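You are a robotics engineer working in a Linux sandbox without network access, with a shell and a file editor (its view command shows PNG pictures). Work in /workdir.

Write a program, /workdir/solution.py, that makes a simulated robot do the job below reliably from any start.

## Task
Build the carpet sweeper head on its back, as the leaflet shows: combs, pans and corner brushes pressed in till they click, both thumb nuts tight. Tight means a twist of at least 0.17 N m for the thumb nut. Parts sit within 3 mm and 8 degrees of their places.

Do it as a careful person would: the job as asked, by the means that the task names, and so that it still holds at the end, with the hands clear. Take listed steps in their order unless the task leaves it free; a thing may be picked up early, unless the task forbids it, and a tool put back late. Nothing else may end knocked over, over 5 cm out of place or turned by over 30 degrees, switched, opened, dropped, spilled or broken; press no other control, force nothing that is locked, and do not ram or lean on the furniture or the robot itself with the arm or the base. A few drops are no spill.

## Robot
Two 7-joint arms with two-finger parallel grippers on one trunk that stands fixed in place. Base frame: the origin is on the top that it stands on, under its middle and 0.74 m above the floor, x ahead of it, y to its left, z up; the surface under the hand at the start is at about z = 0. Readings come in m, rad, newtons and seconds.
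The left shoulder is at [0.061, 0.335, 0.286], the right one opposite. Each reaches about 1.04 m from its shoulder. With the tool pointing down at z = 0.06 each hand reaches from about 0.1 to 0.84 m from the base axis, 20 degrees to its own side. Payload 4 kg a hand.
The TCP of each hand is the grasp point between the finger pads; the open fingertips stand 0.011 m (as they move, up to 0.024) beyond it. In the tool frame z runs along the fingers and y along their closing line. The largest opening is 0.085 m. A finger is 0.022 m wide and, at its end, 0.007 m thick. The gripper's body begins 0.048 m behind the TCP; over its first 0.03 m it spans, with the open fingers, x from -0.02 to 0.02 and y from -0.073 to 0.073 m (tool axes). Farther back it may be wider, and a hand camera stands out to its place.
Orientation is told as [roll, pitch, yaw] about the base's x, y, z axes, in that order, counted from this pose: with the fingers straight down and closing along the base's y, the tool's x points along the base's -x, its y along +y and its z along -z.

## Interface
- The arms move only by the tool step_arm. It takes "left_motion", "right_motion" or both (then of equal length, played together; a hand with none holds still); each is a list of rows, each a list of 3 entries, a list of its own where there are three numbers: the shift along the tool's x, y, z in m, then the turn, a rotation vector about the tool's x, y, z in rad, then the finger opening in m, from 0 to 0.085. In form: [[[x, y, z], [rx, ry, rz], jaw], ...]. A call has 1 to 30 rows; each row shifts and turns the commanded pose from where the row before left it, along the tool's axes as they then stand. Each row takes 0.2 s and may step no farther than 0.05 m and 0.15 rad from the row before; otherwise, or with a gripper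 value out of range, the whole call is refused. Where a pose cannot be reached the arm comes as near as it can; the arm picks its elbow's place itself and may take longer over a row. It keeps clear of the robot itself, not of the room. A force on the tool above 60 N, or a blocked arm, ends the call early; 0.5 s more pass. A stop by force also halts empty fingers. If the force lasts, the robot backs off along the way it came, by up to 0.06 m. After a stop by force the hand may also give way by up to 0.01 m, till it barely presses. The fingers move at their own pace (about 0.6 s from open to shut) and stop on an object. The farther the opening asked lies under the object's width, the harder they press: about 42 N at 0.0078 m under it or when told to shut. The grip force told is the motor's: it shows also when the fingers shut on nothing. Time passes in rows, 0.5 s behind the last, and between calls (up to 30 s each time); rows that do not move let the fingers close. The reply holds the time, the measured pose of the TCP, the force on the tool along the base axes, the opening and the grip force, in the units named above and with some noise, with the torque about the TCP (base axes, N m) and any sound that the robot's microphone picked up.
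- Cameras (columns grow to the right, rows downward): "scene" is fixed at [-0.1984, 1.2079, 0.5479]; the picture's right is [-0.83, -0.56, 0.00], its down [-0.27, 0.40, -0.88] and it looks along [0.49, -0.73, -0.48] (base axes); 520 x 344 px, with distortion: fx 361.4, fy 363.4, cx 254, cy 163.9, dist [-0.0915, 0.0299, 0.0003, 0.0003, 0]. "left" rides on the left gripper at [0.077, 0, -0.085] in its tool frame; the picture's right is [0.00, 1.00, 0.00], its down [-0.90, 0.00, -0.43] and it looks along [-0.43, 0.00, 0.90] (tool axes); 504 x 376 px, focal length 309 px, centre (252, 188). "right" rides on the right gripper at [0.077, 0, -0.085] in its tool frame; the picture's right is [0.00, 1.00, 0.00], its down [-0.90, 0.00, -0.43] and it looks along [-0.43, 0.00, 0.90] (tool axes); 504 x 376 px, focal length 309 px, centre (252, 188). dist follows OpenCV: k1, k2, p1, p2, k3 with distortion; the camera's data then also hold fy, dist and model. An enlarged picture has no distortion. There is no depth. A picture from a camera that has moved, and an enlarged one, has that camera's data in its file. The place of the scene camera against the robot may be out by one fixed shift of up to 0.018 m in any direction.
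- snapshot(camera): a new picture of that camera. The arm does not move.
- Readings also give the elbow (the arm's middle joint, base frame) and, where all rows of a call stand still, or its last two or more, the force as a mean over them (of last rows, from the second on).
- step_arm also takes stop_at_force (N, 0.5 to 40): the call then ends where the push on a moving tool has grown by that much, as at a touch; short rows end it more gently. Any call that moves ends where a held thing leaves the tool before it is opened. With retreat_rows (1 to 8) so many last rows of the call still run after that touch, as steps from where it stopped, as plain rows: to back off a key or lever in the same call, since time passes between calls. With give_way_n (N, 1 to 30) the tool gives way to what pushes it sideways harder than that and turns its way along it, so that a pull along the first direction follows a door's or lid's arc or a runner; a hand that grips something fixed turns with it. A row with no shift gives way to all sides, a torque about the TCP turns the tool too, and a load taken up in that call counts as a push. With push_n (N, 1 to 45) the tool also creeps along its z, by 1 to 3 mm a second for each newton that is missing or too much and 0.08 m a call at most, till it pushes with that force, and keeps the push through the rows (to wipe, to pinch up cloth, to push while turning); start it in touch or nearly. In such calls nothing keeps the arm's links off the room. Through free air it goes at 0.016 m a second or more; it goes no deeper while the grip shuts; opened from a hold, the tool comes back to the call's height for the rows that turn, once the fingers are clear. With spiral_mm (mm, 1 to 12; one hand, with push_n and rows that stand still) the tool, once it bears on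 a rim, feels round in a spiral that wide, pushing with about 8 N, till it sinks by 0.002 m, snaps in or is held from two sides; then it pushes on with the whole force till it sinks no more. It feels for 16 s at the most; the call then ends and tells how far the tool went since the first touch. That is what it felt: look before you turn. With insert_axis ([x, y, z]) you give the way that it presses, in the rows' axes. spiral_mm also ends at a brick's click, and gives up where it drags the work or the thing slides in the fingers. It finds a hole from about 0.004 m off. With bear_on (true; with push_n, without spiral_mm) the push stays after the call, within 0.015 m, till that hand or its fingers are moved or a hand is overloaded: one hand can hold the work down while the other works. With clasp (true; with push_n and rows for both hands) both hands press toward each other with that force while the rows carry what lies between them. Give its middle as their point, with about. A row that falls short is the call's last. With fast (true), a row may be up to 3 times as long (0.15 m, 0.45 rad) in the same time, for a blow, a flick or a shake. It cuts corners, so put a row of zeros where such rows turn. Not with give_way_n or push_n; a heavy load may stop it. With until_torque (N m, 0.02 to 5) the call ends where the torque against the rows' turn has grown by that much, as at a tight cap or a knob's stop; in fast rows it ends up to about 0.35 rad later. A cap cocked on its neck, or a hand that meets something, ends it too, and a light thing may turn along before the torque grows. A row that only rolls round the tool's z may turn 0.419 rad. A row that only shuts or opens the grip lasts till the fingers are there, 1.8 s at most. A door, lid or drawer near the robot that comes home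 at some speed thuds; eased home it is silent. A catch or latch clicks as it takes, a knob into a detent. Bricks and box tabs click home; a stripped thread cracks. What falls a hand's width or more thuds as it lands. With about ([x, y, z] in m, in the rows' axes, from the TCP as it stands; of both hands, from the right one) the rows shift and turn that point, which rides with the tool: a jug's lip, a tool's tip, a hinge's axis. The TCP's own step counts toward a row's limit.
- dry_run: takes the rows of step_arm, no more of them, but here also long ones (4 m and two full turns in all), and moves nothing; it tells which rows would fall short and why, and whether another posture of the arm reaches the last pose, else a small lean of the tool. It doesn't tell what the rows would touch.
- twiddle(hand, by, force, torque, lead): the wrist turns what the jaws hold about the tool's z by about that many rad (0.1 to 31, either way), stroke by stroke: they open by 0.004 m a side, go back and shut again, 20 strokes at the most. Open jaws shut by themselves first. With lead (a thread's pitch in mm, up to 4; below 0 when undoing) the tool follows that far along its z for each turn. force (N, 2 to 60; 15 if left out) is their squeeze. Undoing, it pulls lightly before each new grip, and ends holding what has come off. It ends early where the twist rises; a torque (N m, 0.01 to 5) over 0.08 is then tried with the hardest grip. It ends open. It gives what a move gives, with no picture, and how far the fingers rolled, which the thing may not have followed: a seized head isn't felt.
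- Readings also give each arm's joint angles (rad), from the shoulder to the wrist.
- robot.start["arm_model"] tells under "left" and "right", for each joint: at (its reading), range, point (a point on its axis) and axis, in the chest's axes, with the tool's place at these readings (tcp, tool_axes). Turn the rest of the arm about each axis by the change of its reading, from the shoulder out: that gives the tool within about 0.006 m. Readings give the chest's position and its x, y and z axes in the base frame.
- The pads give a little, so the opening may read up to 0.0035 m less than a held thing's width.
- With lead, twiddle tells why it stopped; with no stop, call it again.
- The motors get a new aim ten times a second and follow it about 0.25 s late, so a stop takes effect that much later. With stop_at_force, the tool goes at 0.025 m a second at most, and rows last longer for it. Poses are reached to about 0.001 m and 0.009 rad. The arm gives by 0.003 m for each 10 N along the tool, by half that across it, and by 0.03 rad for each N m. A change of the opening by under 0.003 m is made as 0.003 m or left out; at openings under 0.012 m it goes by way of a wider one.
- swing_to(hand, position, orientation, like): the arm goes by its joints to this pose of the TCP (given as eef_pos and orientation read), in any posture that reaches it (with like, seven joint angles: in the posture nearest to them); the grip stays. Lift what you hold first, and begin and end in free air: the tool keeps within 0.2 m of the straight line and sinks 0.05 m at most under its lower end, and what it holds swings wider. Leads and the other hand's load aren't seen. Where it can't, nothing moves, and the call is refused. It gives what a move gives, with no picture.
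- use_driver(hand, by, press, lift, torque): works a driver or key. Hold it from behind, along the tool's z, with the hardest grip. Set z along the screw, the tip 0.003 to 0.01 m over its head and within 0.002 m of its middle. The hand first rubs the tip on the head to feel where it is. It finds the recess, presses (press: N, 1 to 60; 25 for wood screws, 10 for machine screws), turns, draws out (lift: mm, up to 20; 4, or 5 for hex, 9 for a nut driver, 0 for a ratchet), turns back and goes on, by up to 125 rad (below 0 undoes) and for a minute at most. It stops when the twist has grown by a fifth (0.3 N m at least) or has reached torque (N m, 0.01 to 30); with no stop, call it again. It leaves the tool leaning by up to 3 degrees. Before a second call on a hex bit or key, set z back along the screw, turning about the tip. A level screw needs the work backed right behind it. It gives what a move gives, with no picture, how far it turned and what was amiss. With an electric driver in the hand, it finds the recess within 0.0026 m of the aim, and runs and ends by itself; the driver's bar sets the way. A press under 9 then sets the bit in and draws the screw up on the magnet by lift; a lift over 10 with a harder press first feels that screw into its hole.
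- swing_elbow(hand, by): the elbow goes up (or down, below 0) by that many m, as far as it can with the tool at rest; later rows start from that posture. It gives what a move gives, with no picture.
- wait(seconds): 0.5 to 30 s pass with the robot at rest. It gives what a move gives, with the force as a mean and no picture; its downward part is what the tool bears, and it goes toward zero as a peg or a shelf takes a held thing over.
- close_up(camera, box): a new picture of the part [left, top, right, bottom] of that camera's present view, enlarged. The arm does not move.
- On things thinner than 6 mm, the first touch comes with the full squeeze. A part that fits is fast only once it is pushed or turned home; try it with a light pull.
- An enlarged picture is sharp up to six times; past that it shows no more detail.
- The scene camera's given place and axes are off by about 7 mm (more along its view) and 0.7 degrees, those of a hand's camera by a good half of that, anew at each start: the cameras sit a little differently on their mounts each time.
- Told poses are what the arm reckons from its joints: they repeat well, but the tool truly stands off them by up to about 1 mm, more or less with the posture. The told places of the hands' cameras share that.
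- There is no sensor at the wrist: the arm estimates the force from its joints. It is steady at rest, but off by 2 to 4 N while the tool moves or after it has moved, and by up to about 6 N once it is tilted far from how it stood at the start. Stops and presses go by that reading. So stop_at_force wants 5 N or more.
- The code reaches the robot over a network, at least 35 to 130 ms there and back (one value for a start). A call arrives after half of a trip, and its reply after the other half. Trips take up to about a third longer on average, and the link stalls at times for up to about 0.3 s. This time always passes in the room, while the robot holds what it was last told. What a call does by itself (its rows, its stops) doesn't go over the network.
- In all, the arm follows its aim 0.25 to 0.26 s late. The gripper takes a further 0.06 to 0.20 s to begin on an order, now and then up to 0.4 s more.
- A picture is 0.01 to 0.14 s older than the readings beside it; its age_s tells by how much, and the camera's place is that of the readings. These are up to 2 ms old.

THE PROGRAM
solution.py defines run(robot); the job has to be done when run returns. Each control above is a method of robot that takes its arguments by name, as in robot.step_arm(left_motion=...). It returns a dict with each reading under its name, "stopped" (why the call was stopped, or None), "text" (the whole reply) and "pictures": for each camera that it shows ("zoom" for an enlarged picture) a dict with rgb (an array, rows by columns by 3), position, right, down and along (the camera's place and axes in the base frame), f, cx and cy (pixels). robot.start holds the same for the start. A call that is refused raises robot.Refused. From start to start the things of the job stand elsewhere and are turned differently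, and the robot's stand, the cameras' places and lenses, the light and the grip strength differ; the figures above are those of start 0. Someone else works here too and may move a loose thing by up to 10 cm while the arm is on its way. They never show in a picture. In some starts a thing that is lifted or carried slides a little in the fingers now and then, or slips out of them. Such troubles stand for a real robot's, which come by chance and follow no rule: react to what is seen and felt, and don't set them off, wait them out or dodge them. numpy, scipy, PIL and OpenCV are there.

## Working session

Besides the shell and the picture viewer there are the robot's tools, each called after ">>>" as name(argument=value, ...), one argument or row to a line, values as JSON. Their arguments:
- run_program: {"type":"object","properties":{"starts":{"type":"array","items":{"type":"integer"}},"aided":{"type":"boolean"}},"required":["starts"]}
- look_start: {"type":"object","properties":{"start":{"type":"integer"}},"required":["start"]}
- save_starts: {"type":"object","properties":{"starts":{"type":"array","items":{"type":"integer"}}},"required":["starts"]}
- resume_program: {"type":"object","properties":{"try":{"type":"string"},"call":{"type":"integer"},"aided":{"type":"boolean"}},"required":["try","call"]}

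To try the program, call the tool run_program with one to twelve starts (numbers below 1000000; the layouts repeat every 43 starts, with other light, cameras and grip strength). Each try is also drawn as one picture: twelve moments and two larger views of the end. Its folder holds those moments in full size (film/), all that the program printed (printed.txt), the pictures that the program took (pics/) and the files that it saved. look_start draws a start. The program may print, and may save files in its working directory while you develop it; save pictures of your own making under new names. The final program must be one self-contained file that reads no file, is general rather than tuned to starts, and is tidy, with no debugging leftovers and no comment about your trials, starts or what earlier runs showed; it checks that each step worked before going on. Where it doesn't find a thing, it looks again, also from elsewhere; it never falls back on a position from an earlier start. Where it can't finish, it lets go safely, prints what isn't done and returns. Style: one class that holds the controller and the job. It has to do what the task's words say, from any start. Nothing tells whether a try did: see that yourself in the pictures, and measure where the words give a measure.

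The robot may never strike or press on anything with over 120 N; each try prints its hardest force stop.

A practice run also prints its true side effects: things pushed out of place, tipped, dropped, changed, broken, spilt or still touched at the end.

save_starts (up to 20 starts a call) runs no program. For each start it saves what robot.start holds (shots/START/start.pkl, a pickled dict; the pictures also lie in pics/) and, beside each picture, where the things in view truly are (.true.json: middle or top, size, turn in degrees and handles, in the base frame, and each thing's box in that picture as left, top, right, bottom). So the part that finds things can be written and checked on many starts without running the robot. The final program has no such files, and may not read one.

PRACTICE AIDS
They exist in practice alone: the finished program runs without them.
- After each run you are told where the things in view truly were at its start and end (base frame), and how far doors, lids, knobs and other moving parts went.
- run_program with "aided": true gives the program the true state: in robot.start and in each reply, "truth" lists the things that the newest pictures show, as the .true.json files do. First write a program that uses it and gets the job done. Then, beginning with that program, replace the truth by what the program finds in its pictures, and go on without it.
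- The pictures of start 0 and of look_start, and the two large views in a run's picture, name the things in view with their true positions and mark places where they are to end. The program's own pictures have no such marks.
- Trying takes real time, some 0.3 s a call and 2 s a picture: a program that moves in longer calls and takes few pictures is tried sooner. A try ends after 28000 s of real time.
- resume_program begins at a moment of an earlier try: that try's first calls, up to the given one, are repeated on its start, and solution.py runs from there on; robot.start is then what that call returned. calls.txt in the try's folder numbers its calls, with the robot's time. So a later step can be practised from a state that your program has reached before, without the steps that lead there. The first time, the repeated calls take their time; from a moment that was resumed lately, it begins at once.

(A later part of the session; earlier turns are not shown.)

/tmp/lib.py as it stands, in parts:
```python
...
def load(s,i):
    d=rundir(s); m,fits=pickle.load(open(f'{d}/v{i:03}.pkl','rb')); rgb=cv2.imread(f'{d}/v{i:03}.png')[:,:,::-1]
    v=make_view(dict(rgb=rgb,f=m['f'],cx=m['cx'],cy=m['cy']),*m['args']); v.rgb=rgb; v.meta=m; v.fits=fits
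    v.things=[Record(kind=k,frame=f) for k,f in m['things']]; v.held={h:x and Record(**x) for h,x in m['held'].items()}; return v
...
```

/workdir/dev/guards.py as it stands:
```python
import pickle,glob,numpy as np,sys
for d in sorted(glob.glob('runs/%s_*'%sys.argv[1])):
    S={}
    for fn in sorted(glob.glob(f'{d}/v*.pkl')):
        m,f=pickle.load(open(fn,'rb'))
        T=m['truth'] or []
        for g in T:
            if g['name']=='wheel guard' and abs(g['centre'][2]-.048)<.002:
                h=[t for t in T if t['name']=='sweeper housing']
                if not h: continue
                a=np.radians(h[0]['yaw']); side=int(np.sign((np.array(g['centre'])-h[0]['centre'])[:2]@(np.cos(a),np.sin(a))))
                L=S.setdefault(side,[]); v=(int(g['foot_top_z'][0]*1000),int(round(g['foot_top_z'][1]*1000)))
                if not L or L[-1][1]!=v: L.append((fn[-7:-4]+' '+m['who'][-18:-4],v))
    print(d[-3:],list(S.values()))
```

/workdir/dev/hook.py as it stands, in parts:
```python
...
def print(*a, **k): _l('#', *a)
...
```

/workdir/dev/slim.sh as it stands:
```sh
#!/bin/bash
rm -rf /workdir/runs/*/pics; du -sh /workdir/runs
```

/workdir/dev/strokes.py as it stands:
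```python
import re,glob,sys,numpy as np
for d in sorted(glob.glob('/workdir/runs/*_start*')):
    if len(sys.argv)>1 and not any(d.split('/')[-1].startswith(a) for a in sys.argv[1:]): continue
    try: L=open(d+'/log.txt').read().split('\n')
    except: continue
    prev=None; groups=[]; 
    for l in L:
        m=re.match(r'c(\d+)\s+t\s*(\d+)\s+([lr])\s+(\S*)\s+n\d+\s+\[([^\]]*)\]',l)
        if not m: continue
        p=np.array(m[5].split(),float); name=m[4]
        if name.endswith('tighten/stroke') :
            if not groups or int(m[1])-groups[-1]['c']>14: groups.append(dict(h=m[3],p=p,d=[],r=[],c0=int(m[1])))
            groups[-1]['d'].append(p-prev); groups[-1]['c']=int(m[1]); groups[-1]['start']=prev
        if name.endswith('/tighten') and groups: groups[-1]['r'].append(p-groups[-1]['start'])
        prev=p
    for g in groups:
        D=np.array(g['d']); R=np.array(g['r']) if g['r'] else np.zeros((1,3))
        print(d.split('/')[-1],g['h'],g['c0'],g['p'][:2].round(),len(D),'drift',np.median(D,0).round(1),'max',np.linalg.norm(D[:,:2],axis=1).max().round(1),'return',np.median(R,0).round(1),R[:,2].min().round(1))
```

>>> run_program(
  starts=[172,173,175,176,178,184,186,187,189,190,191,194],
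  aided=true,
)

```text
start 172: the program ran to its end; ended at 1790 s after 994 calls; force stops 0; side effects: none; picture: runs/047_start172/film.png
truly, at the start (base frame, m): sweeper housing middle [0.207, 0.581, 0.03], turned -177.0 degrees; brush roller middle [0.189, 0.816, 0.028], turned -65.0 degrees; wheel guard middle [0.443, 0.157, 0.004], turned 112.0 degrees; brush roller middle [0.254, 0.846, 0.028], turned -65.0 degrees; wheel guard middle [0.37, 0.324, 0.004], turned 5.0 degrees; sweeper wheel middle [0.218, 0.421, 0.03], turned -105.0 degrees; sweeper wheel middle [0.205, 0.371, 0.03], turned -105.0 degrees; sweeper wheel middle [0.191, 0.321, 0.03], turned -105.0 degrees; sweeper wheel middle [0.176, 0.271, 0.03], turned -105.0 degrees; brush comb middle [0.417, 0.662, 0.005], turned 94.0 degrees; dust pan middle [0.37, 0.86, 0.02], turned -87.0 degrees; thumb nut middle [0.41, 0.011, 0.005], turned -70.0 degrees; brush comb middle [0.467, 0.421, 0.019], turned -111.0 degrees; dust pan middle [0.55, 0.826, 0.02], turned 162.0 degrees; corner brush middle [0.293, 0.246, 0.01], turned -56.0 degrees; corner brush middle [0.28, 0.352, 0.01], turned -96.0 degrees
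truly, at the end (base frame, m): sweeper housing middle [0.209, 0.578, 0.03], turned -174.0 degrees; brush roller middle [0.211, 0.556, 0.04], turned -174.0 degrees; wheel guard middle [0.308, 0.588, 0.048], turned -174.0 degrees; brush roller middle [0.207, 0.601, 0.04], turned -174.0 degrees; wheel guard middle [0.11, 0.569, 0.048], turned -174.0 degrees; sweeper wheel middle [0.114, 0.517, 0.04], turned 6.0 degrees; sweeper wheel middle [0.313, 0.536, 0.04], turned 5.0 degrees; sweeper wheel middle [0.104, 0.62, 0.04], turned 5.0 degrees; sweeper wheel middle [0.304, 0.64, 0.04], turned 6.0 degrees; brush comb middle [0.213, 0.531, 0.023], turned 6.0 degrees; dust pan middle [0.216, 0.503, 0.024], turned 6.0 degrees; thumb nut middle [0.308, 0.588, 0.057], turned 82.0 degrees; brush comb middle [0.204, 0.625, 0.023], turned -174.0 degrees; dust pan middle [0.201, 0.653, 0.024], turned -174.0 degrees; thumb nut middle [0.109, 0.568, 0.057], turned 36.0 degrees; corner brush middle [0.066, 0.644, 0.054], turned 115.0 degrees
# The sweeper head is built.
 real 3364

start 173: the program ran to its end; ended at 2612 s after 1433 calls; force stops 0; side effects: none; picture: runs/047_start173/film.png
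truly, at the start (base frame, m): sweeper housing middle [0.268, 0.157, 0.03], turned 90.0 degrees; brush roller middle [0.157, 0.439, 0.028], turned -86.0 degrees; wheel guard middle [0.56, -0.195, 0.004], turned 1.0 degrees; wheel guard middle [0.332, -0.173, 0.004], turned 6.0 degrees; sweeper wheel middle [0.249, -0.031, 0.03], turned -93.0 degrees; sweeper wheel middle [0.246, -0.083, 0.03], turned -93.0 degrees; sweeper wheel middle [0.244, -0.135, 0.03], turned -93.0 degrees; sweeper wheel middle [0.24, -0.187, 0.03], turned -93.0 degrees; brush comb middle [0.439, 0.291, 0.019], turned -76.0 degrees; thumb nut middle [0.473, -0.397, 0.005], turned -67.0 degrees; brush comb middle [0.439, 0.037, 0.005], turned -113.0 degrees; dust pan middle [0.522, 0.492, 0.02], turned -157.0 degrees; thumb nut middle [0.462, -0.276, 0.005], turned -84.0 degrees; corner brush middle [0.244, -0.282, 0.01], turned 88.0 degrees; corner brush middle [0.327, -0.051, 0.01], turned 74.0 degrees; corner brush middle [0.072, 0.058, 0.01], turned -27.0 degrees
truly, at the end (base frame, m): sweeper housing middle [0.26, 0.164, 0.03], turned 90.0 degrees; brush roller middle [0.282, 0.164, 0.04], turned 90.0 degrees; wheel guard middle [0.26, 0.264, 0.048], turned 88.0 degrees; brush roller middle [0.238, 0.165, 0.04], turned 90.0 degrees; wheel guard middle [0.26, 0.064, 0.048], turned 90.0 degrees; sweeper wheel middle [0.208, 0.064, 0.04], turned -90.0 degrees; sweeper wheel middle [0.312, 0.263, 0.04], turned -90.0 degrees; sweeper wheel middle [0.312, 0.064, 0.04], turned -90.0 degrees; dust pan middle [0.184, 0.164, 0.024], turned -90.0 degrees; brush comb middle [0.213, 0.164, 0.023], turned 90.0 degrees; dust pan middle [0.335, 0.164, 0.024], turned 90.0 degrees; thumb nut middle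 [0.26, 0.064, 0.057], turned 111.0 degrees; corner brush middle [0.34, 0.029, 0.054], turned 145.0 degrees; corner brush middle [0.18, 0.029, 0.054], turned -9.0 degrees; corner brush middle [0.18, 0.299, 0.054], turned -120.0 degrees; soap pump middle [0.413, 0.706, 0.062], turned -90.0 degrees
# Trouble: the nut slipped out of the right hand.
# FOUND nut v125-128 table zrow [0. 0. 1.] ([-0.0, 1.0, 0.0], 0.005, 0)
# Trouble: the nut slipped out of the right hand.
# FOUND nut v133-136 table zrow [0. 1. 0.] ([0.0, 0.0, 0.0], 0.012, 90)
# Trouble: the nut spins freely, as it does when upside down.
# The sweeper head is built.
 real 5785

start 175: the program ran to its end; ended at 1848 s after 1052 calls; force stops 0; side effects: none; picture: runs/047_start175/film.png
truly, at the start (base frame, m): sweeper housing middle [0.274, 0.61, 0.03], turned -88.0 degrees; brush roller middle [0.192, 0.936, 0.028], turned -90.0 degrees; wheel guard middle [0.325, 0.355, 0.004], turned -86.0 degrees; brush roller middle [0.264, 0.936, 0.028], turned -90.0 degrees; wheel guard middle [0.504, 0.303, 0.004], turned 39.0 degrees; sweeper wheel middle [0.183, 0.418, 0.03], turned -89.0 degrees; sweeper wheel middle [0.184, 0.366, 0.03], turned -89.0 degrees; sweeper wheel middle [0.185, 0.314, 0.03], turned -89.0 degrees; sweeper wheel middle [0.184, 0.262, 0.03], turned -89.0 degrees; brush comb middle [0.092, 0.653, 0.005], turned -75.0 degrees; dust pan middle [0.052, 0.87, 0.02], turned -94.0 degrees; brush comb middle [0.415, 0.495, 0.019], turned -90.0 degrees; dust pan middle [0.355, 0.888, 0.02], turned -89.0 degrees; thumb nut middle [0.465, 0.143, 0.005], turned 51.0 degrees; corner brush middle [0.319, 0.411, 0.01], turned -97.0 degrees; corner brush middle [0.052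, 0.519, 0.01], turned 148.0 degrees
truly, at the end (base frame, m): sweeper housing middle [0.277, 0.599, 0.03], turned -81.0 degrees; brush roller middle [0.299, 0.602, 0.04], turned -81.0 degrees; wheel guard middle [0.293, 0.5, 0.048], turned -81.0 degrees; brush roller middle [0.255, 0.595, 0.04], turned -81.0 degrees; wheel guard middle [0.261, 0.698, 0.048], turned 99.0 degrees; sweeper wheel middle [0.21, 0.69, 0.04], turned -81.0 degrees; sweeper wheel middle [0.242, 0.492, 0.04], turned -81.0 degrees; sweeper wheel middle [0.344, 0.509, 0.04], turned -81.0 degrees; sweeper wheel middle [0.312, 0.706, 0.04], turned -81.0 degrees; brush comb middle [0.231, 0.592, 0.023], turned -81.0 degrees; dust pan middle [0.202, 0.587, 0.024], turned 99.0 degrees; thumb nut middle [0.293, 0.5, 0.057], turned -96.0 degrees; brush comb middle [0.324, 0.606, 0.023], turned -81.0 degrees; dust pan middle [0.352, 0.611, 0.024], turned -81.0 degrees; thumb nut middle [0.261, 0.698, 0.057], turned -68.0 degrees; corner brush middle [0.335, 0.745, 0.054], turned -33.0 degrees
# Trouble: the comb slipped out of the left hand.
# FOUND comb v13-16 table zrow [0. 0. 1.] ([1.0, 0.0, -0.0], 0.019, 0)
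# The sweeper head is built.
 real 3568

start 176: the program ran to its end; ended at 1600 s after 901 calls; force stops 0; side effects: none; picture: runs/047_start176/film.png
truly, at the start (base frame, m): sweeper housing middle [0.267, 0.235, 0.03], turned -91.0 degrees; brush roller middle [0.078, 0.547, 0.028], turned -93.0 degrees; brush roller middle [0.15, 0.543, 0.028], turned -93.0 degrees; wheel guard middle [0.205, -0.225, 0.004], turned -96.0 degrees; sweeper wheel middle [0.185, 0.006, 0.03], turned -92.0 degrees; sweeper wheel middle [0.183, -0.046, 0.03], turned -92.0 degrees; sweeper wheel middle [0.181, -0.098, 0.03], turned -92.0 degrees; sweeper wheel middle [0.178, -0.15, 0.03], turned -92.0 degrees; brush comb middle [0.394, 0.368, 0.019], turned -90.0 degrees; dust pan middle [0.274, 0.514, 0.02], turned -109.0 degrees; thumb nut middle [0.497, -0.086, 0.005], turned -113.0 degrees; brush comb middle [0.425, 0.088, 0.019], turned -89.0 degrees; dust pan middle [0.453, 0.586, 0.02], turned 123.0 degrees; thumb nut middle [0.547, -0.112, 0.005], turned 149.0 degrees; corner brush middle [0.372, -0.037, 0.01], turned -14.0 degrees; corner brush middle [0.362, -0.109, 0.01], turned 100.0 degrees
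truly, at the end (base frame, m): sweeper housing middle [0.25, 0.25, 0.03], turned -91.0 degrees; brush roller middle [0.273, 0.25, 0.04], turned 89.0 degrees; wheel guard middle [0.25, 0.15, 0.048], turned 89.0 degrees; brush roller middle [0.228, 0.251, 0.04], turned 89.0 degrees; wheel guard middle [0.252, 0.35, 0.048], turned -91.0 degrees; sweeper wheel middle [0.197, 0.15, 0.04], turned -91.0 degrees; sweeper wheel middle [0.2, 0.351, 0.04], turned -90.0 degrees; sweeper wheel middle [0.301, 0.149, 0.04], turned -90.0 degrees; sweeper wheel middle [0.303, 0.349, 0.04], turned -90.0 degrees; brush comb middle [0.203, 0.251, 0.023], turned 89.0 degrees; dust pan middle [0.174, 0.251, 0.024], turned -91.0 degrees; thumb nut middle [0.252, 0.35, 0.057], turned -29.0 degrees; brush comb middle [0.297, 0.25, 0.023], turned -91.0 degrees; dust pan middle [0.326, 0.249, 0.024], turned 89.0 degrees; thumb nut middle [0.249, 0.15, 0.057], turned -171.0 degrees; corner brush middle [0.168, 0.116, 0.054], turned 79.0 degrees
# The sweeper head is built.
 real 3268

start 178: the program ran to its end; ended at 1688 s after 976 calls; force stops 0; side effects: none; picture: runs/047_start178/film.png
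truly, at the start (base frame, m): sweeper housing middle [0.33, 0.267, 0.03], turned -87.0 degrees; brush roller middle [0.281, 0.573, 0.028], turned -59.0 degrees; wheel guard middle [0.371, -0.053, 0.004], turned -141.0 degrees; brush roller middle [0.342, 0.61, 0.028], turned -59.0 degrees; wheel guard middle [0.295, -0.247, 0.004], turned 135.0 degrees; sweeper wheel middle [0.256, 0.06, 0.03], turned -90.0 degrees; sweeper wheel middle [0.256, 0.008, 0.03], turned -90.0 degrees; sweeper wheel middle [0.256, -0.044, 0.03], turned -90.0 degrees; sweeper wheel middle [0.254, -0.096, 0.03], turned -90.0 degrees; brush comb middle [0.465, 0.335, 0.019], turned -93.0 degrees; dust pan middle [0.532, 0.593, 0.02], turned 71.0 degrees; brush comb middle [0.465, 0.145, 0.019], turned -90.0 degrees; dust pan middle [0.447, 0.55, 0.02], turned -90.0 degrees; thumb nut middle [0.544, -0.136, 0.005], turned 86.0 degrees; corner brush middle [0.131, 0.231, 0.01], turned 59.0 degrees; corner brush middle [0.52, -0.026, 0.01], turned -100.0 degrees
truly, at the end (base frame, m): sweeper housing middle [0.326, 0.267, 0.03], turned -88.0 degrees; brush roller middle [0.348, 0.268, 0.04], turned 92.0 degrees; wheel guard middle [0.323, 0.367, 0.048], turned -88.0 degrees; brush roller middle [0.303, 0.266, 0.04], turned 92.0 degrees; wheel guard middle [0.329, 0.167, 0.048], turned -88.0 degrees; sweeper wheel middle [0.276, 0.165, 0.04], turned -88.0 degrees; sweeper wheel middle [0.375, 0.368, 0.04], turned -89.0 degrees; sweeper wheel middle [0.271, 0.365, 0.04], turned -88.0 degrees; sweeper wheel middle [0.38, 0.168, 0.04], turned -88.0 degrees; brush comb middle [0.373, 0.268, 0.023], turned -88.0 degrees; dust pan middle [0.402, 0.269, 0.024], turned 92.0 degrees; thumb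 nut middle [0.323, 0.367, 0.057], turned 15.0 degrees; brush comb middle [0.279, 0.266, 0.023], turned -88.0 degrees; dust pan middle [0.25, 0.265, 0.024], turned -89.0 degrees; thumb nut middle [0.329, 0.167, 0.057], turned -83.0 degrees; corner brush middle [0.41, 0.134, 0.054], turned -180.0 degrees
# The sweeper head is built.
 real 3322

start 184: the program ran to its end; ended at 1690 s after 966 calls; force stops 0; side effects: none; picture: runs/047_start184/film.png
truly, at the start (base frame, m): sweeper housing middle [0.283, 0.15, 0.03], turned -80.0 degrees; brush roller middle [0.188, 0.479, 0.028], turned -94.0 degrees; wheel guard middle [0.387, -0.079, 0.004], turned -90.0 degrees; brush roller middle [0.26, 0.474, 0.028], turned -94.0 degrees; wheel guard middle [0.497, -0.15, 0.004], turned -93.0 degrees; sweeper wheel middle [0.219, -0.081, 0.03], turned -88.0 degrees; sweeper wheel middle [0.221, -0.133, 0.03], turned -88.0 degrees; sweeper wheel middle [0.223, -0.185, 0.03], turned -88.0 degrees; sweeper wheel middle [0.224, -0.237, 0.03], turned -88.0 degrees; brush comb middle [0.453, 0.25, 0.019], turned -74.0 degrees; dust pan middle [0.382, 0.485, 0.02], turned -88.0 degrees; thumb nut middle [0.381, -0.33, 0.005], turned -151.0 degrees; brush comb middle [0.466, 0.059, 0.005], turned 77.0 degrees; dust pan middle [0.513, 0.492, 0.02], turned 76.0 degrees; thumb nut middle [0.512, -0.269, 0.005], turned 107.0 degrees; corner brush middle [0.026, -0.114, 0.01], turned 158.0 degrees
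truly, at the end (base frame, m): sweeper housing middle [0.288, 0.152, 0.03], turned -73.0 degrees; brush roller middle [0.31, 0.158, 0.04], turned 107.0 degrees; wheel guard middle [0.26, 0.247, 0.048], turned -73.0 degrees; brush roller middle [0.267, 0.145, 0.04], turned 106.0 degrees; wheel guard middle [0.317, 0.056, 0.048], turned -73.0 degrees; sweeper wheel middle [0.21, 0.232, 0.04], turned -73.0 degrees; sweeper wheel middle [0.309, 0.262, 0.04], turned -73.0 degrees; sweeper wheel middle [0.267, 0.04, 0.04], turned -73.0 degrees; sweeper wheel middle [0.367, 0.07, 0.04], turned -73.0 degrees; brush comb middle [0.333, 0.165, 0.023], turned -73.0 degrees; dust pan middle [0.216, 0.13, 0.024], turned -74.0 degrees; thumb nut middle [0.26, 0.248, 0.057], turned 68.0 degrees; brush comb middle [0.243, 0.138, 0.023], turned 107.0 degrees; dust pan middle [0.361, 0.173, 0.024], turned 107.0 degrees; thumb nut middle [0.317, 0.056, 0.057], turned -170.0 degrees; corner brush middle [0.404, 0.045, 0.054], turned 113.0 degrees
# The sweeper head is built.
 real 3336

start 186: the program ran to its end; ended at 1590 s after 913 calls; force stops 0; side effects: none; picture: runs/047_start186/film.png
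truly, at the start (base frame, m): sweeper housing middle [0.3, -0.318, 0.03], turned -89.0 degrees; brush roller middle [0.211, -0.045, 0.028], turned -101.0 degrees; wheel guard middle [0.132, -0.801, 0.004], turned 84.0 degrees; brush roller middle [0.281, -0.058, 0.028], turned -101.0 degrees; wheel guard middle [0.358, -0.619, 0.004], turned 49.0 degrees; sweeper wheel middle [0.241, -0.562, 0.03], turned -90.0 degrees; sweeper wheel middle [0.241, -0.614, 0.03], turned -90.0 degrees; sweeper wheel middle [0.241, -0.666, 0.03], turned -90.0 degrees; sweeper wheel middle [0.239, -0.718, 0.03], turned -90.0 degrees; brush comb middle [0.43, -0.187, 0.019], turned -88.0 degrees; dust pan middle [0.362, -0.007, 0.02], turned -87.0 degrees; thumb nut middle [0.401, -0.5, 0.005], turned 89.0 degrees; brush comb middle [0.457, -0.464, 0.019], turned -87.0 degrees; dust pan middle [0.467, 0.028, 0.02], turned -94.0 degrees; thumb nut middle [0.499, -0.593, 0.005], turned -109.0 degrees; corner brush middle [0.158, -0.557, 0.01], turned 90.0 degrees
truly, at the end (base frame, m): sweeper housing middle [0.298, -0.323, 0.03], turned -91.0 degrees; brush roller middle [0.276, -0.322, 0.04], turned -91.0 degrees; wheel guard middle [0.296, -0.422, 0.048], turned 89.0 degrees; brush roller middle [0.321, -0.323, 0.04], turned -91.0 degrees; wheel guard middle [0.3, -0.223, 0.048], turned 89.0 degrees; sweeper wheel middle [0.244, -0.422, 0.04], turned -92.0 degrees; sweeper wheel middle [0.248, -0.222, 0.04], turned -91.0 degrees; sweeper wheel middle [0.348, -0.424, 0.04], turned -91.0 degrees; sweeper wheel middle [0.352, -0.223, 0.04], turned -91.0 degrees; brush comb middle [0.251, -0.322, 0.023], turned -91.0 degrees; dust pan middle [0.222, -0.321, 0.024], turned -91.0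 degrees; thumb nut middle [0.296, -0.423, 0.057], turned -151.0 degrees; dust pan middle [0.374, -0.324, 0.024], turned -91.0 degrees; thumb nut middle [0.3, -0.223, 0.057], turned 86.0 degrees; corner brush middle [0.215, -0.456, 0.054], turned 125.0 degrees; corner brush middle [0.221, -0.186, 0.054], turned 96.0 degrees
# The sweeper head is built.
 real 3195

start 187: the program ran to its end; ended at 1702 s after 948 calls; force stops 0; side effects: none; picture: runs/047_start187/film.png
truly, at the start (base frame, m): sweeper housing middle [0.316, 0.23, 0.03], turned -91.0 degrees; brush roller middle [0.145, 0.533, 0.028], turned -58.0 degrees; wheel guard middle [0.411, 0.017, 0.004], turned 78.0 degrees; brush roller middle [0.206, 0.571, 0.028], turned -58.0 degrees; wheel guard middle [0.396, -0.087, 0.004], turned -91.0 degrees; sweeper wheel middle [0.154, 0.015, 0.03], turned -60.0 degrees; sweeper wheel middle [0.18, -0.03, 0.03], turned -60.0 degrees; sweeper wheel middle [0.206, -0.075, 0.03], turned -60.0 degrees; sweeper wheel middle [0.231, -0.12, 0.03], turned -60.0 degrees; brush comb middle [0.451, 0.34, 0.019], turned -83.0 degrees; dust pan middle [0.356, 0.528, 0.02], turned -124.0 degrees; thumb nut middle [0.31, -0.148, 0.005], turned -132.0 degrees; brush comb middle [0.462, 0.151, 0.019], turned -86.0 degrees; dust pan middle [0.52, 0.609, 0.02], turned 126.0 degrees; thumb nut middle [0.638, -0.024, 0.005], turned -8.0 degrees; corner brush middle [0.119, 0.171, 0.01], turned -113.0 degrees
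truly, at the end (base frame, m): sweeper housing middle [0.31, 0.223, 0.03], turned -91.0 degrees; brush roller middle [0.333, 0.223, 0.04], turned 89.0 degrees; wheel guard middle [0.312, 0.323, 0.048], turned 89.0 degrees; brush roller middle [0.288, 0.224, 0.04], turned 89.0 degrees; wheel guard middle [0.308, 0.124, 0.048], turned -91.0 degrees; sweeper wheel middle [0.257, 0.124, 0.04], turned -91.0 degrees; sweeper wheel middle [0.363, 0.322, 0.04], turned 89.0 degrees; sweeper wheel middle [0.361, 0.122, 0.04], turned 89.0 degrees; sweeper wheel middle [0.259, 0.323, 0.04], turned 90.0 degrees; brush comb middle [0.357, 0.223, 0.023], turned -91.0 degrees; dust pan middle [0.235, 0.224, 0.024], turned -91.0 degrees; thumb nut middle [0.309, 0.123, 0.057], turned -107.0 degrees; brush comb middle [0.263, 0.224, 0.023], turned -91.0 degrees; dust pan middle [0.386, 0.222, 0.024], turned 89.0 degrees; thumb nut middle [0.312, 0.323, 0.057], turned -179.0 degrees; corner brush middle [0.232, 0.359, 0.054], turned -116.0 degrees
# The sweeper head is built.
 real 3459

start 189: the program ran to its end; ended at 1718 s after 953 calls; force stops 0; side effects: none; picture: runs/047_start189/film.png
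truly, at the start (base frame, m): sweeper housing middle [0.274, 0.267, 0.03], turned -98.0 degrees; brush roller middle [0.283, 0.547, 0.028], turned -94.0 degrees; wheel guard middle [0.38, 0.008, 0.004], turned -95.0 degrees; brush roller middle [0.355, 0.543, 0.028], turned -94.0 degrees; wheel guard middle [0.407, -0.075, 0.004], turned -88.0 degrees; sweeper wheel middle [0.249, 0.002, 0.03], turned -91.0 degrees; sweeper wheel middle [0.248, -0.049, 0.03], turned -91.0 degrees; sweeper wheel middle [0.247, -0.101, 0.03], turned -91.0 degrees; sweeper wheel middle [0.245, -0.153, 0.03], turned -91.0 degrees; brush comb middle [0.462, 0.338, 0.019], turned -95.0 degrees; dust pan middle [0.528, 0.619, 0.02], turned -156.0 degrees; thumb nut middle [0.396, 0.072, 0.005], turned 131.0 degrees; brush comb middle [0.461, 0.151, 0.019], turned -85.0 degrees; thumb nut middle [0.364, -0.148, 0.005], turned 167.0 degrees; corner brush middle [0.269, -0.238, 0.01], turned -46.0 degrees; corner brush middle [0.315, 0.068, 0.01], turned -133.0 degrees
truly, at the end (base frame, m): sweeper housing middle [0.274, 0.27, 0.03], turned -98.0 degrees; brush roller middle [0.297, 0.266, 0.04], turned 82.0 degrees; wheel guard middle [0.26, 0.171, 0.048], turned -98.0 degrees; brush roller middle [0.252, 0.273, 0.04], turned 81.0 degrees; wheel guard middle [0.289, 0.368, 0.048], turned -99.0 degrees; sweeper wheel middle [0.208, 0.178, 0.04], turned -98.0 degrees; sweeper wheel middle [0.311, 0.163, 0.04], turned -98.0 degrees; sweeper wheel middle [0.238, 0.376, 0.04], turned -98.0 degrees; sweeper wheel middle [0.34, 0.361, 0.04], turned -99.0 degrees; brush comb middle [0.228, 0.277, 0.023], turned -98.0 degrees; dust pan middle [0.349, 0.259, 0.024], turned 82.0 degrees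; thumb nut middle [0.259, 0.171, 0.057], turned 160.0 degrees; brush comb middle [0.321, 0.263, 0.023], turned -99.0 degrees; dust pan middle [0.199, 0.281, 0.024], turned -98.0 degrees; thumb nut middle [0.289, 0.369, 0.057], turned -4.0 degrees; corner brush middle [0.373, 0.392, 0.054], turned 98.0 degrees
# Trouble: the guard is not in its place.
# FOUND guard v68-71 table zrow [0. 0. 1.] ([1.0, 1.0, -0.0], 0.004, 0)
# The sweeper head is built.
 real 3339

start 190: the program ran to its end; ended at 1805 s after 971 calls; force stops 0; side effects: none; picture: runs/047_start190/film.png
truly, at the start (base frame, m): sweeper housing middle [0.308, 0.246, 0.03], turned -80.0 degrees; brush roller middle [0.115, 0.548, 0.028], turned -80.0 degrees; wheel guard middle [0.373, 0.004, 0.004], turned -86.0 degrees; brush roller middle [0.186, 0.561, 0.028], turned -80.0 degrees; wheel guard middle [0.385, -0.083, 0.004], turned -83.0 degrees; sweeper wheel middle [0.238, 0.038, 0.03], turned -91.0 degrees; sweeper wheel middle [0.237, -0.014, 0.03], turned -91.0 degrees; sweeper wheel middle [0.236, -0.066, 0.03], turned -91.0 degrees; sweeper wheel middle [0.234, -0.118, 0.03], turned -91.0 degrees; brush comb middle [0.464, 0.349, 0.019], turned -92.0 degrees; dust pan middle [0.276, 0.599, 0.02], turned -92.0 degrees; thumb nut middle [0.539, -0.106, 0.005], turned -8.0 degrees; brush comb middle [0.474, 0.141, 0.019], turned -89.0 degrees; dust pan middle [0.39, 0.54, 0.02], turned -91.0 degrees; thumb nut middle [0.309, -0.222, 0.005], turned 63.0 degrees; corner brush middle [0.385, -0.249, 0.01], turned -88.0 degrees
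truly, at the end (base frame, m): sweeper housing middle [0.311, 0.236, 0.03], turned -79.0 degrees; brush roller middle [0.333, 0.24, 0.04], turned 101.0 degrees; wheel guard middle [0.331, 0.138, 0.048], turned -79.0 degrees; brush roller middle [0.289, 0.232, 0.04], turned 101.0 degrees; wheel guard middle [0.292, 0.334, 0.048], turned -79.0 degrees; sweeper wheel middle [0.279, 0.128, 0.04], turned -79.0 degrees; sweeper wheel middle [0.382, 0.147, 0.04], turned -79.0 degrees; sweeper wheel middle [0.241, 0.323, 0.04], turned -79.0 degrees; sweeper wheel middle [0.344, 0.344, 0.04], turned -79.0 degrees; brush comb middle [0.357, 0.245, 0.023], turned -79.0 degrees; dust pan middle [0.386, 0.251, 0.024], turned -79.0 degrees; thumb nut middle [0.33, 0.138, 0.057], turned 177.0 degrees; brush comb middle [0.265, 0.227, 0.023], turned -79.0 degrees; dust pan middle [0.237, 0.222, 0.024], turned -79.0 degrees; thumb nut middle [0.292, 0.334, 0.057], turned -167.0 degrees; corner brush middle [0.207, 0.353, 0.054], turned -152.0 degrees
# Trouble: the pan slipped out of the left hand.
# FOUND pan v23-26 table zrow [0. 0. 1.] ([1.0, 0.0, -0.0], 0.02, 0)
# Trouble: the brush is not in its place.
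# FOUND brush v144-147 table zrow [0. 0. 1.] ([0.0, -1.0, -1.0], 0.01, 0)
# The sweeper head is built.
 real 3374

start 191: the program ran to its end; ended at 1852 s after 998 calls; force stops 0; side effects: none; picture: runs/047_start191/film.png
truly, at the start (base frame, m): sweeper housing middle [0.271, 0.139, 0.03], turned 179.0 degrees; brush roller middle [0.18, 0.435, 0.028], turned -86.0 degrees; wheel guard middle [0.395, -0.058, 0.004], turned -95.0 degrees; brush roller middle [0.252, 0.44, 0.028], turned -86.0 degrees; wheel guard middle [0.356, -0.127, 0.004], turned -81.0 degrees; sweeper wheel middle [0.13, -0.068, 0.03], turned -61.0 degrees; sweeper wheel middle [0.155, -0.114, 0.03], turned -61.0 degrees; sweeper wheel middle [0.18, -0.159, 0.03], turned -61.0 degrees; sweeper wheel middle [0.205, -0.205, 0.03], turned -61.0 degrees; brush comb middle [0.296, 0.304, 0.005], turned 176.0 degrees; dust pan middle [0.356, 0.443, 0.02], turned 109.0 degrees; thumb nut middle [0.264, -0.038, 0.005], turned 2.0 degrees; brush comb middle [0.466, 0.083, 0.019], turned -85.0 degrees; dust pan middle [0.531, 0.496, 0.02], turned -41.0 degrees; thumb nut middle [0.448, -0.195, 0.005], turned 135.0 degrees; corner brush middle [0.585, -0.098, 0.01], turned 141.0 degrees
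truly, at the end (base frame, m): sweeper housing middle [0.272, 0.136, 0.03], turned -180.0 degrees; brush roller middle [0.271, 0.113, 0.04], turned -180.0 degrees; wheel guard middle [0.171, 0.134, 0.048], turned 0.0 degrees; brush roller middle [0.271, 0.158, 0.04], turned -180.0 degrees; wheel guard middle [0.372, 0.136, 0.048], turned 180.0 degrees; sweeper wheel middle [0.172, 0.187, 0.04], turned 0.0 degrees; sweeper wheel middle [0.172, 0.083, 0.04], turned 0.0 degrees; sweeper wheel middle [0.372, 0.084, 0.04], turned -180.0 degrees; sweeper wheel middle [0.372, 0.188, 0.04], turned -180.0 degrees; brush comb middle [0.272, 0.089, 0.023], turned 0.0 degrees; dust pan middle [0.271, 0.211, 0.024], turned 0.0 degrees; thumb nut middle [0.372, 0.136, 0.057], turned 151.0 degrees; brush comb middle [0.272, 0.183, 0.023], turned -180.0 degrees; dust pan middle [0.272, 0.06, 0.024], turned -180.0 degrees; thumb nut middle [0.172, 0.135, 0.057], turned -11.0 degrees; corner brush middle [0.136, 0.215, 0.054], turned -155.0 degrees
# The sweeper head is built.
 real 3573

start 194: the program ran to its end; ended at 1671 s after 917 calls; force stops 0; side effects: none; picture: runs/047_start194/film.png
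truly, at the start (base frame, m): sweeper housing middle [0.31, 0.2, 0.03], turned -90.0 degrees; brush roller middle [0.216, 0.513, 0.028], turned -97.0 degrees; wheel guard middle [0.401, -0.033, 0.004], turned -89.0 degrees; brush roller middle [0.287, 0.504, 0.028], turned -97.0 degrees; wheel guard middle [0.355, -0.085, 0.004], turned -93.0 degrees; sweeper wheel middle [0.137, 0.0, 0.03], turned -60.0 degrees; sweeper wheel middle [0.163, -0.045, 0.03], turned -60.0 degrees; sweeper wheel middle [0.189, -0.09, 0.03], turned -60.0 degrees; sweeper wheel middle [0.214, -0.136, 0.03], turned -60.0 degrees; brush comb middle [0.452, 0.306, 0.005], turned -103.0 degrees; dust pan middle [0.383, 0.518, 0.02], turned -83.0 degrees; thumb nut middle [0.467, -0.163, 0.005], turned -98.0 degrees; brush comb middle [0.475, 0.086, 0.019], turned -104.0 degrees; dust pan middle [0.519, 0.517, 0.02], turned -76.0 degrees; thumb nut middle [0.312, -0.188, 0.005], turned -67.0 degrees; corner brush middle [0.627, -0.065, 0.01], turned 147.0 degrees
truly, at the end (base frame, m): sweeper housing middle [0.309, 0.197, 0.03], turned -92.0 degrees; brush roller middle [0.331, 0.197, 0.04], turned 88.0 degrees; wheel guard middle [0.313, 0.297, 0.048], turned -92.0 degrees; brush roller middle [0.286, 0.198, 0.04], turned 88.0 degrees; wheel guard middle [0.305, 0.097, 0.048], turned -92.0 degrees; sweeper wheel middle [0.253, 0.098, 0.04], turned -92.0 degrees; sweeper wheel middle [0.26, 0.298, 0.04], turned -92.0 degrees; sweeper wheel middle [0.364, 0.295, 0.04], turned 88.0 degrees; sweeper wheel middle [0.357, 0.095, 0.04], turned 88.0 degrees; brush comb middle [0.262, 0.198, 0.023], turned 88.0 degrees; dust pan middle [0.233, 0.199, 0.024], turned -92.0 degrees; thumb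 nut middle [0.312, 0.297, 0.057], turned 83.0 degrees; brush comb middle [0.356, 0.195, 0.023], turned -92.0 degrees; dust pan middle [0.384, 0.194, 0.024], turned -92.0 degrees; thumb nut middle [0.305, 0.097, 0.057], turned 45.0 degrees; corner brush middle [0.233, 0.334, 0.054], turned -165.0 degrees
# The sweeper head is built.
 real 3518
```

```bash
cd /workdir && bash dev/slim.sh && python3 dev/trs.py 047 2>&1 | tail -40; python3 dev/guards.py 047; python3 dev/strokes.py 047; cat dev/tru.py
```

```text
2.2G	/workdir/runs
== 047_start172
 ok ok ok ok ok ok ok ok ok ok ok ok ok ok ok ok ok ok
== 047_start173
 ok ok ok | v28 c169 pan slipped out of left hand F[v30-33 table 1.00 e0 z20]+ F[v38-41 table 1.00 e0 z20] ok ok ok ok ok ok ok ok ok ok | v123 c726 nut slipped out of right hand F[v125-128 table 1.00 e1 z5]+ F[v133-136 table 0.00 e0 z12] ok | v169 c1033 nut spins freely, as it does when upside down ok ok ok ok ok
== 047_start175
 | v11 c50 comb slipped out of left hand F[v13-16 table 1.00 e1 z19] ok ok ok ok ok ok ok ok ok ok ok ok ok ok ok ok ok ok
== 047_start176
 ok ok ok ok ok ok ok ok ok ok ok ok ok ok ok ok ok ok
== 047_start178
 ok ok ok ok ok ok ok ok ok ok ok ok ok ok ok ok ok ok
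== 047_start184
 ok ok ok ok ok ok ok ok ok ok ok ok ok ok ok ok ok ok
== 047_start186
 ok ok ok ok ok ok ok ok ok ok ok ok ok ok ok ok ok ok
== 047_start187
 ok ok ok ok ok ok ok ok ok ok ok ok ok ok ok ok ok ok
== 047_start189
 ok ok ok ok ok ok ok ok ok ok | v66 c367 guard is not in its place F[v68-71 table 1.00 e1 z4] ok ok ok ok ok ok ok ok
== 047_start190
 ok ok | v21 c117 pan slipped out of left hand F[v23-26 table 1.00 e1 z20] ok ok ok ok ok ok ok ok ok ok ok ok ok ok | v142 c875 brush is not in its place F[v144-147 table 1.00 e1 z10] ok ok
== 047_start191
 ok ok ok ok ok ok ok ok ok miss ok ok ok ok ok ok ok ok ok
== 047_start194
 ok ok ok ok ok ok ok ok ok ok ok ok ok ok ok ok ok ok
172 [[('075 insert/confirm', (44, 52))], [('081 insert/confirm', (44, 52))]]
173 [[('088 insert/confirm', (44, 52))], [('094 insert/confirm', (44, 52))]]
175 [[('080 insert/confirm', (44, 52))], [('086 insert/confirm', (44, 52))]]
176 [[('070 insert/confirm', (44, 52))], [('076 insert/confirm', (44, 52))]]
178 [[('070 insert/confirm', (44, 52))], [('076 insert/confirm', (44, 52))]]
184 [[('072 insert/confirm', (44, 52))], [('078 insert/confirm', (44, 52))]]
186 [[('070 insert/confirm', (44, 52))], [('076 insert/confirm', (44, 52))]]
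187 [[('070 insert/confirm', (44, 52))], [('076 insert/confirm', (44, 52))]]
189 [[('077 insert/confirm', (44, 52))], [('083 insert/confirm', (44, 52))]]
190 [[('078 insert/confirm', (44, 52))], [('084 insert/confirm', (44, 52))]]
191 [[('074 insert/confirm', (44, 52))], [('080 insert/confirm', (44, 53)), ('128 hten/turn_back', (44, 52))]]
194 [[('072 insert/confirm', (44, 52))], [('078 insert/confirm', (44, 52))]]
047_start172 l 482 [308. 582.] 19 drift [-0.1  0.  -1.1] max 2.0 return [0. 0. 0.] 0.0
047_start172 l 685 [107. 568.] 22 drift [-0.1  0.  -0.6] max 3.1 return [0. 0. 0.] 0.0
047_start173 r 544 [263.  57.] 21 drift [ 0.2  0.1 -0.6] max 1.7 return [0. 0. 0.] 0.0
047_start173 r 829 [264. 254.] 26 drift [-0.5  1.7 -0.6] max 3.4 return [0. 0. 0.] 0.0
047_start173 r 1133 [262. 262.] 20 drift [ 1.7  0.4 -0.5] max 3.3 return [0. 0. 0.] 0.0
047_start175 l 506 [262. 700.] 21 drift [ 0.1 -0.2 -0.9] max 1.9 return [0. 0. 0.] 0.0
047_start175 l 730 [295. 502.] 23 drift [ 0.1 -0.2 -0.6] max 2.0 return [0. 0. 0.] 0.0
047_start176 r 437 [265. 139.] 19 drift [-0.4  0.5 -0.9] max 2.0 return [0. 0. 0.] 0.0
047_start176 r 611 [258. 338.] 19 drift [-0.5  1.3 -1.1] max 2.7 return [0. 0. 0.] 0.0
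047_start178 r 453 [332. 166.] 19 drift [ 0.2  0.1 -1.1] max 1.4 return [0. 0. 0.] 0.0
047_start178 l 657 [324. 366.] 21 drift [-0.3  0.4 -0.3] max 2.2 return [0. 0. 0.] 0.0
047_start184 r 494 [297.  50.] 19 drift [-0.1  0.2 -1.1] max 2.1 return [0. 0. 0.] 0.0
047_start184 r 675 [261. 243.] 19 drift [ 0.7 -0.1 -1. ] max 2.0 return [0. 0. 0.] 0.0
047_start186 r 451 [ 302. -220.] 18 drift [-0.1 -0.  -0.4] max 2.6 return [0. 0. 0.] 0.0
047_start186 r 620 [ 298. -421.] 19 drift [ 0.  -0.1 -0.5] max 1.7 return [0. 0. 0.] 0.0
047_start187 l 447 [308. 127.] 20 drift [ 0.  0. -1.] max 1.5 return [0. 0. 0.] 0.0
047_start187 l 635 [312. 324.] 21 drift [-0.1  0.5 -0.8] max 1.5 return [0. 0. 0.] 0.0
047_start189 r 472 [258. 167.] 19 drift [-0.3  0.1 -1.1] max 1.7 return [0. 0. 0.] 0.0
047_start189 l 652 [287. 368.] 19 drift [-0.2  0.2 -0.8] max 2.9 return [0. 0. 0.] 0.0
047_start190 r 485 [325. 143.] 18 drift [-1.1  0.9 -0.6] max 2.1 return [0. 0. 0.] 0.0
047_start190 l 660 [291. 337.] 18 drift [ 0.2  0.  -1.2] max 1.7 return [0. 0. 0.] 0.0
047_start191 l 493 [372. 137.] 19 drift [-0.1 -0.1 -0.8] max 2.9 return [0. 0. 0.] 0.0
047_start191 r 674 [174. 134.] 23 drift [ 0.5  0.2 -0.8] max 2.3 return [0. 0. 0.] 0.0
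047_start194 l 438 [308. 101.] 20 drift [-0.1  0.1 -0.9] max 1.6 return [0. 0. 0.] 0.0
047_start194 r 628 [310. 299.] 19 drift [ 0.2  0.3 -0.8] max 2.9 return [0. 0. 0.] 0.0
import sys,pickle
# tru.py RUN name views
for a in sys.argv[3:]:
  r=a.split('-')
  for i in range(int(r[0]),int(r[-1])+1):
    m,_=pickle.load(open(f'/workdir/runs/{sys.argv[1]}/v{i:03}.pkl','rb'))
    print(i,m['who'][:24],*[f"{t['name'][-6:]}{[round(x*1e3) for x in t['centre']]}y{t['yaw']:.0f}t{t.get('tilt')}" for t in m['truth'] if any(n in t['name'] for n in sys.argv[2].split(','))])
```

```bash
cd /workdir && cat > dev/endcheck.py <<'E'
import sys,glob,pickle,numpy as np
# endcheck.py RUNNO: last true place of each nut / corner brush relative to the housing, from the logged truth
for d in sorted(glob.glob(f'/workdir/runs/{sys.argv[1]}_start*')):
    last={}
    for f in sorted(glob.glob(d+'/v*.pkl')):
        m,_=pickle.load(open(f,'rb')); T=m['truth'] or []
        H=[t for t in T if t['name']=='sweeper housing']
        if not H: continue
        a=np.radians(H[0]['yaw']); R=np.array([[np.cos(a),np.sin(a)],[-np.sin(a),np.cos(a)]])
        for t in T:
            if t['name'] in('thumb nut','corner brush'):
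                p=R@(np.array(t['centre'][:2])-H[0]['centre'][:2])*1e3
                seat=(100*np.sign(p[0]),0) if t['name']=='thumb nut' else (135*np.sign(p[0]),80*np.sign(p[1]))
                if np.hypot(*(p-seat))<8: last[t['name'][-3:],tuple(map(int,seat))]=(f[-7:-4],round(t['centre'][2]*1e3),t.get('tilt'))
    print(d[-3:],*[f'{k[0]}:v{v[0]} z{v[1]} t{v[2]}' for k,v in sorted(last.items())],sep=' | ')
E
python3 dev/endcheck.py 047; python3 dev/tru.py 047_start173 nut,guard 166-172 195-200; python3 dev/tru.py 047_start191 guard,nut 80 100-104 122-130 | cut -c1-230
```

```text
172 | nut:v156 z57 t0 | nut:v156 z57 t0 | ush:v156 z54 t0
173 | nut:v224 z57 t0 | nut:v224 z57 t0 | ush:v224 z54 t0
175 | nut:v164 z57 t0 | nut:v164 z57 t0 | ush:v164 z54 t0
176 | nut:v145 z57 t0 | nut:v145 z57 t0 | ush:v145 z54 t0
178 | nut:v150 z57 t0 | nut:v150 z57 t0 | ush:v142 z54 t0 | ush:v150 z54 t0
184 | nut:v147 z57 t0 | nut:v147 z57 t0 | ush:v147 z54 t0
186 | nut:v144 z57 t0 | nut:v144 z57 t0 | ush:v144 z54 t0
187 | nut:v148 z57 t0 | nut:v148 z57 t0 | ush:v148 z54 t0 | ush:v147 z54 t0
189 | nut:v152 z57 t0 | nut:v152 z57 t0 | ush:v152 z54 t0 | ush:v139 z54 t0
190 | nut:v158 z57 t0 | nut:v158 z57 t0 | ush:v158 z54 t0
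191 | nut:v153 z57 t0 | nut:v153 z57 t0 | ush:v153 z54 t0
194 | nut:v148 z57 t0 | nut:v148 z57 t0 | ush:v148 z54 t0
166 tighten/turn_back/_lk  guard[263, 265, 48]y88t0  guard[263, 65, 48]y90t0 mb nut[264, 265, 57]y-112t180 mb nut[263, 66, 57]y111t0
167 tighten/turn_back/_lk  guard[263, 265, 48]y88t0  guard[263, 66, 48]y90t0 mb nut[264, 265, 57]y113t180 mb nut[263, 66, 57]y111t0
168 tighten/turn_back/_lk  guard[264, 266, 48]y88t0  guard[263, 66, 48]y90t0 mb nut[264, 266, 57]y-23t180 mb nut[263, 66, 57]y111t0
169 tighten/turn_back/_lk  guard[264, 267, 48]y88t0  guard[263, 66, 48]y90t0 mb nut[264, 267, 57]y-118t180 mb nut[263, 67, 57]y111t0
170 take/_lk  guard[263, 266, 48]y88t0  guard[263, 66, 48]y90t0 mb nut[264, 267, 57]y-164t180 mb nut[263, 67, 57]y111t0
171 take/_lk  guard[263, 266, 48]y88t0  guard[263, 66, 48]y90t0 mb nut[264, 267, 57]y-164t180 mb nut[263, 67, 57]y111t0
172 take/grip/_lk  guard[263, 266, 48]y88t0  guard[263, 66, 48]y90t0 mb nut[264, 267, 57]y-165t180 mb nut[263, 67, 57]y111t0
195 tighten/turn_back/_lk  guard[264, 262, 48]y88t0  guard[262, 62, 48]y90t0 mb nut[264, 262, 59]y-67t0 mb nut[262, 62, 57]y111t0
196 tighten/turn_back/_lk  guard[264, 262, 48]y88t0  guard[262, 62, 48]y90t0 mb nut[264, 262, 59]y157t0 mb nut[262, 62, 57]y111t0
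197 tighten/turn_back/_lk  guard[264, 262, 48]y88t0  guard[262, 62, 48]y90t0 mb nut[264, 263, 59]y21t0 mb nut[262, 63, 57]y111t0
198 tighten/turn_back/_lk  guard[264, 262, 48]y88t0  guard[262, 62, 48]y90t0 mb nut[264, 263, 58]y-115t0 mb nut[262, 63, 57]y111t0
199 tighten/turn_back/_lk  guard[264, 262, 48]y88t0  guard[262, 62, 48]y90t0 mb nut[264, 263, 58]y107t0 mb nut[262, 63, 57]y111t0
200 tighten/turn_back/_lk  guard[263, 262, 48]y88t0  guard[262, 62, 48]y90t0 mb nut[263, 262, 57]y-37t0 mb nut[262, 62, 57]y111t0
80 insert/confirm/_lk  guard[170, 142, 48]y-1t2  guard[370, 139, 48]y179t0 mb nut[264, -38, 5]y2t0 mb nut[448, -195, 5]y135t0
100 tighten/turn_back/_lk  guard[173, 143, 48]y-1t2  guard[373, 138, 48]y178t0 mb nut[373, 139, 58]y-69t0 mb nut[448, -195, 5]y135t0
101 tighten/turn_back/_lk  guard[174, 143, 48]y-2t2  guard[374, 137, 48]y178t0 mb nut[374, 137, 57]y157t0 mb nut[448, -195, 5]y135t0
102 tighten/turn_back/_lk  guard[174, 140, 48]y-1t2  guard[374, 137, 48]y179t0 mb nut[373, 138, 57]y150t0 mb nut[448, -195, 5]y135t0
103 tighten/turn_back/_lk  guard[174, 140, 48]y-1t2  guard[374, 137, 48]y179t0 mb nut[373, 138, 57]y150t0 mb nut[448, -195, 5]y135t0
104 tighten/confirm/_lk  guard[174, 139, 48]y0t2  guard[374, 137, 48]y179t0 mb nut[374, 138, 57]y149t0 mb nut[448, -195, 5]y135t0
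122 tighten/turn_back/_lk  guard[173, 135, 48]y0t2  guard[374, 135, 48]y180t0 mb nut[373, 136, 57]y150t0 mb nut[173, 135, 60]y122t0
123 tighten/turn_back/_lk  guard[173, 135, 48]y0t2  guard[374, 135, 48]y180t0 mb nut[373, 136, 57]y150t0 mb nut[173, 136, 59]y-8t0
124 tighten/turn_back/_lk  guard[173, 135, 48]y0t2  guard[374, 135, 48]y180t0 mb nut[373, 136, 57]y150t0 mb nut[173, 135, 59]y-143t0
125 tighten/turn_back/_lk  guard[173, 135, 48]y0t2  guard[374, 135, 48]y180t0 mb nut[373, 136, 57]y150t0 mb nut[173, 135, 59]y91t0
126 tighten/turn_back/_lk  guard[173, 135, 48]y1t2  guard[374, 135, 48]y180t0 mb nut[373, 136, 57]y150t0 mb nut[173, 135, 58]y-4t0
127 tighten/turn_back/_lk  guard[173, 136, 49]y0t0  guard[374, 136, 48]y180t0 mb nut[373, 136, 57]y150t0 mb nut[173, 136, 58]y-118t0
128 tighten/turn_back/_lk  guard[173, 137, 48]y0t0  guard[373, 136, 48]y179t0 mb nut[373, 137, 57]y150t0 mb nut[173, 137, 58]y108t0
129 tighten/turn_back/_lk  guard[172, 136, 48]y0t0  guard[373, 136, 48]y180t0 mb nut[373, 137, 57]y150t0 mb nut[173, 137, 57]y5t0
130 tighten/turn_back/_lk  guard[172, 136, 48]y0t0  guard[373, 136, 48]y180t0 mb nut[373, 137, 57]y150t0 mb nut[173, 137, 57]y-10t0
```

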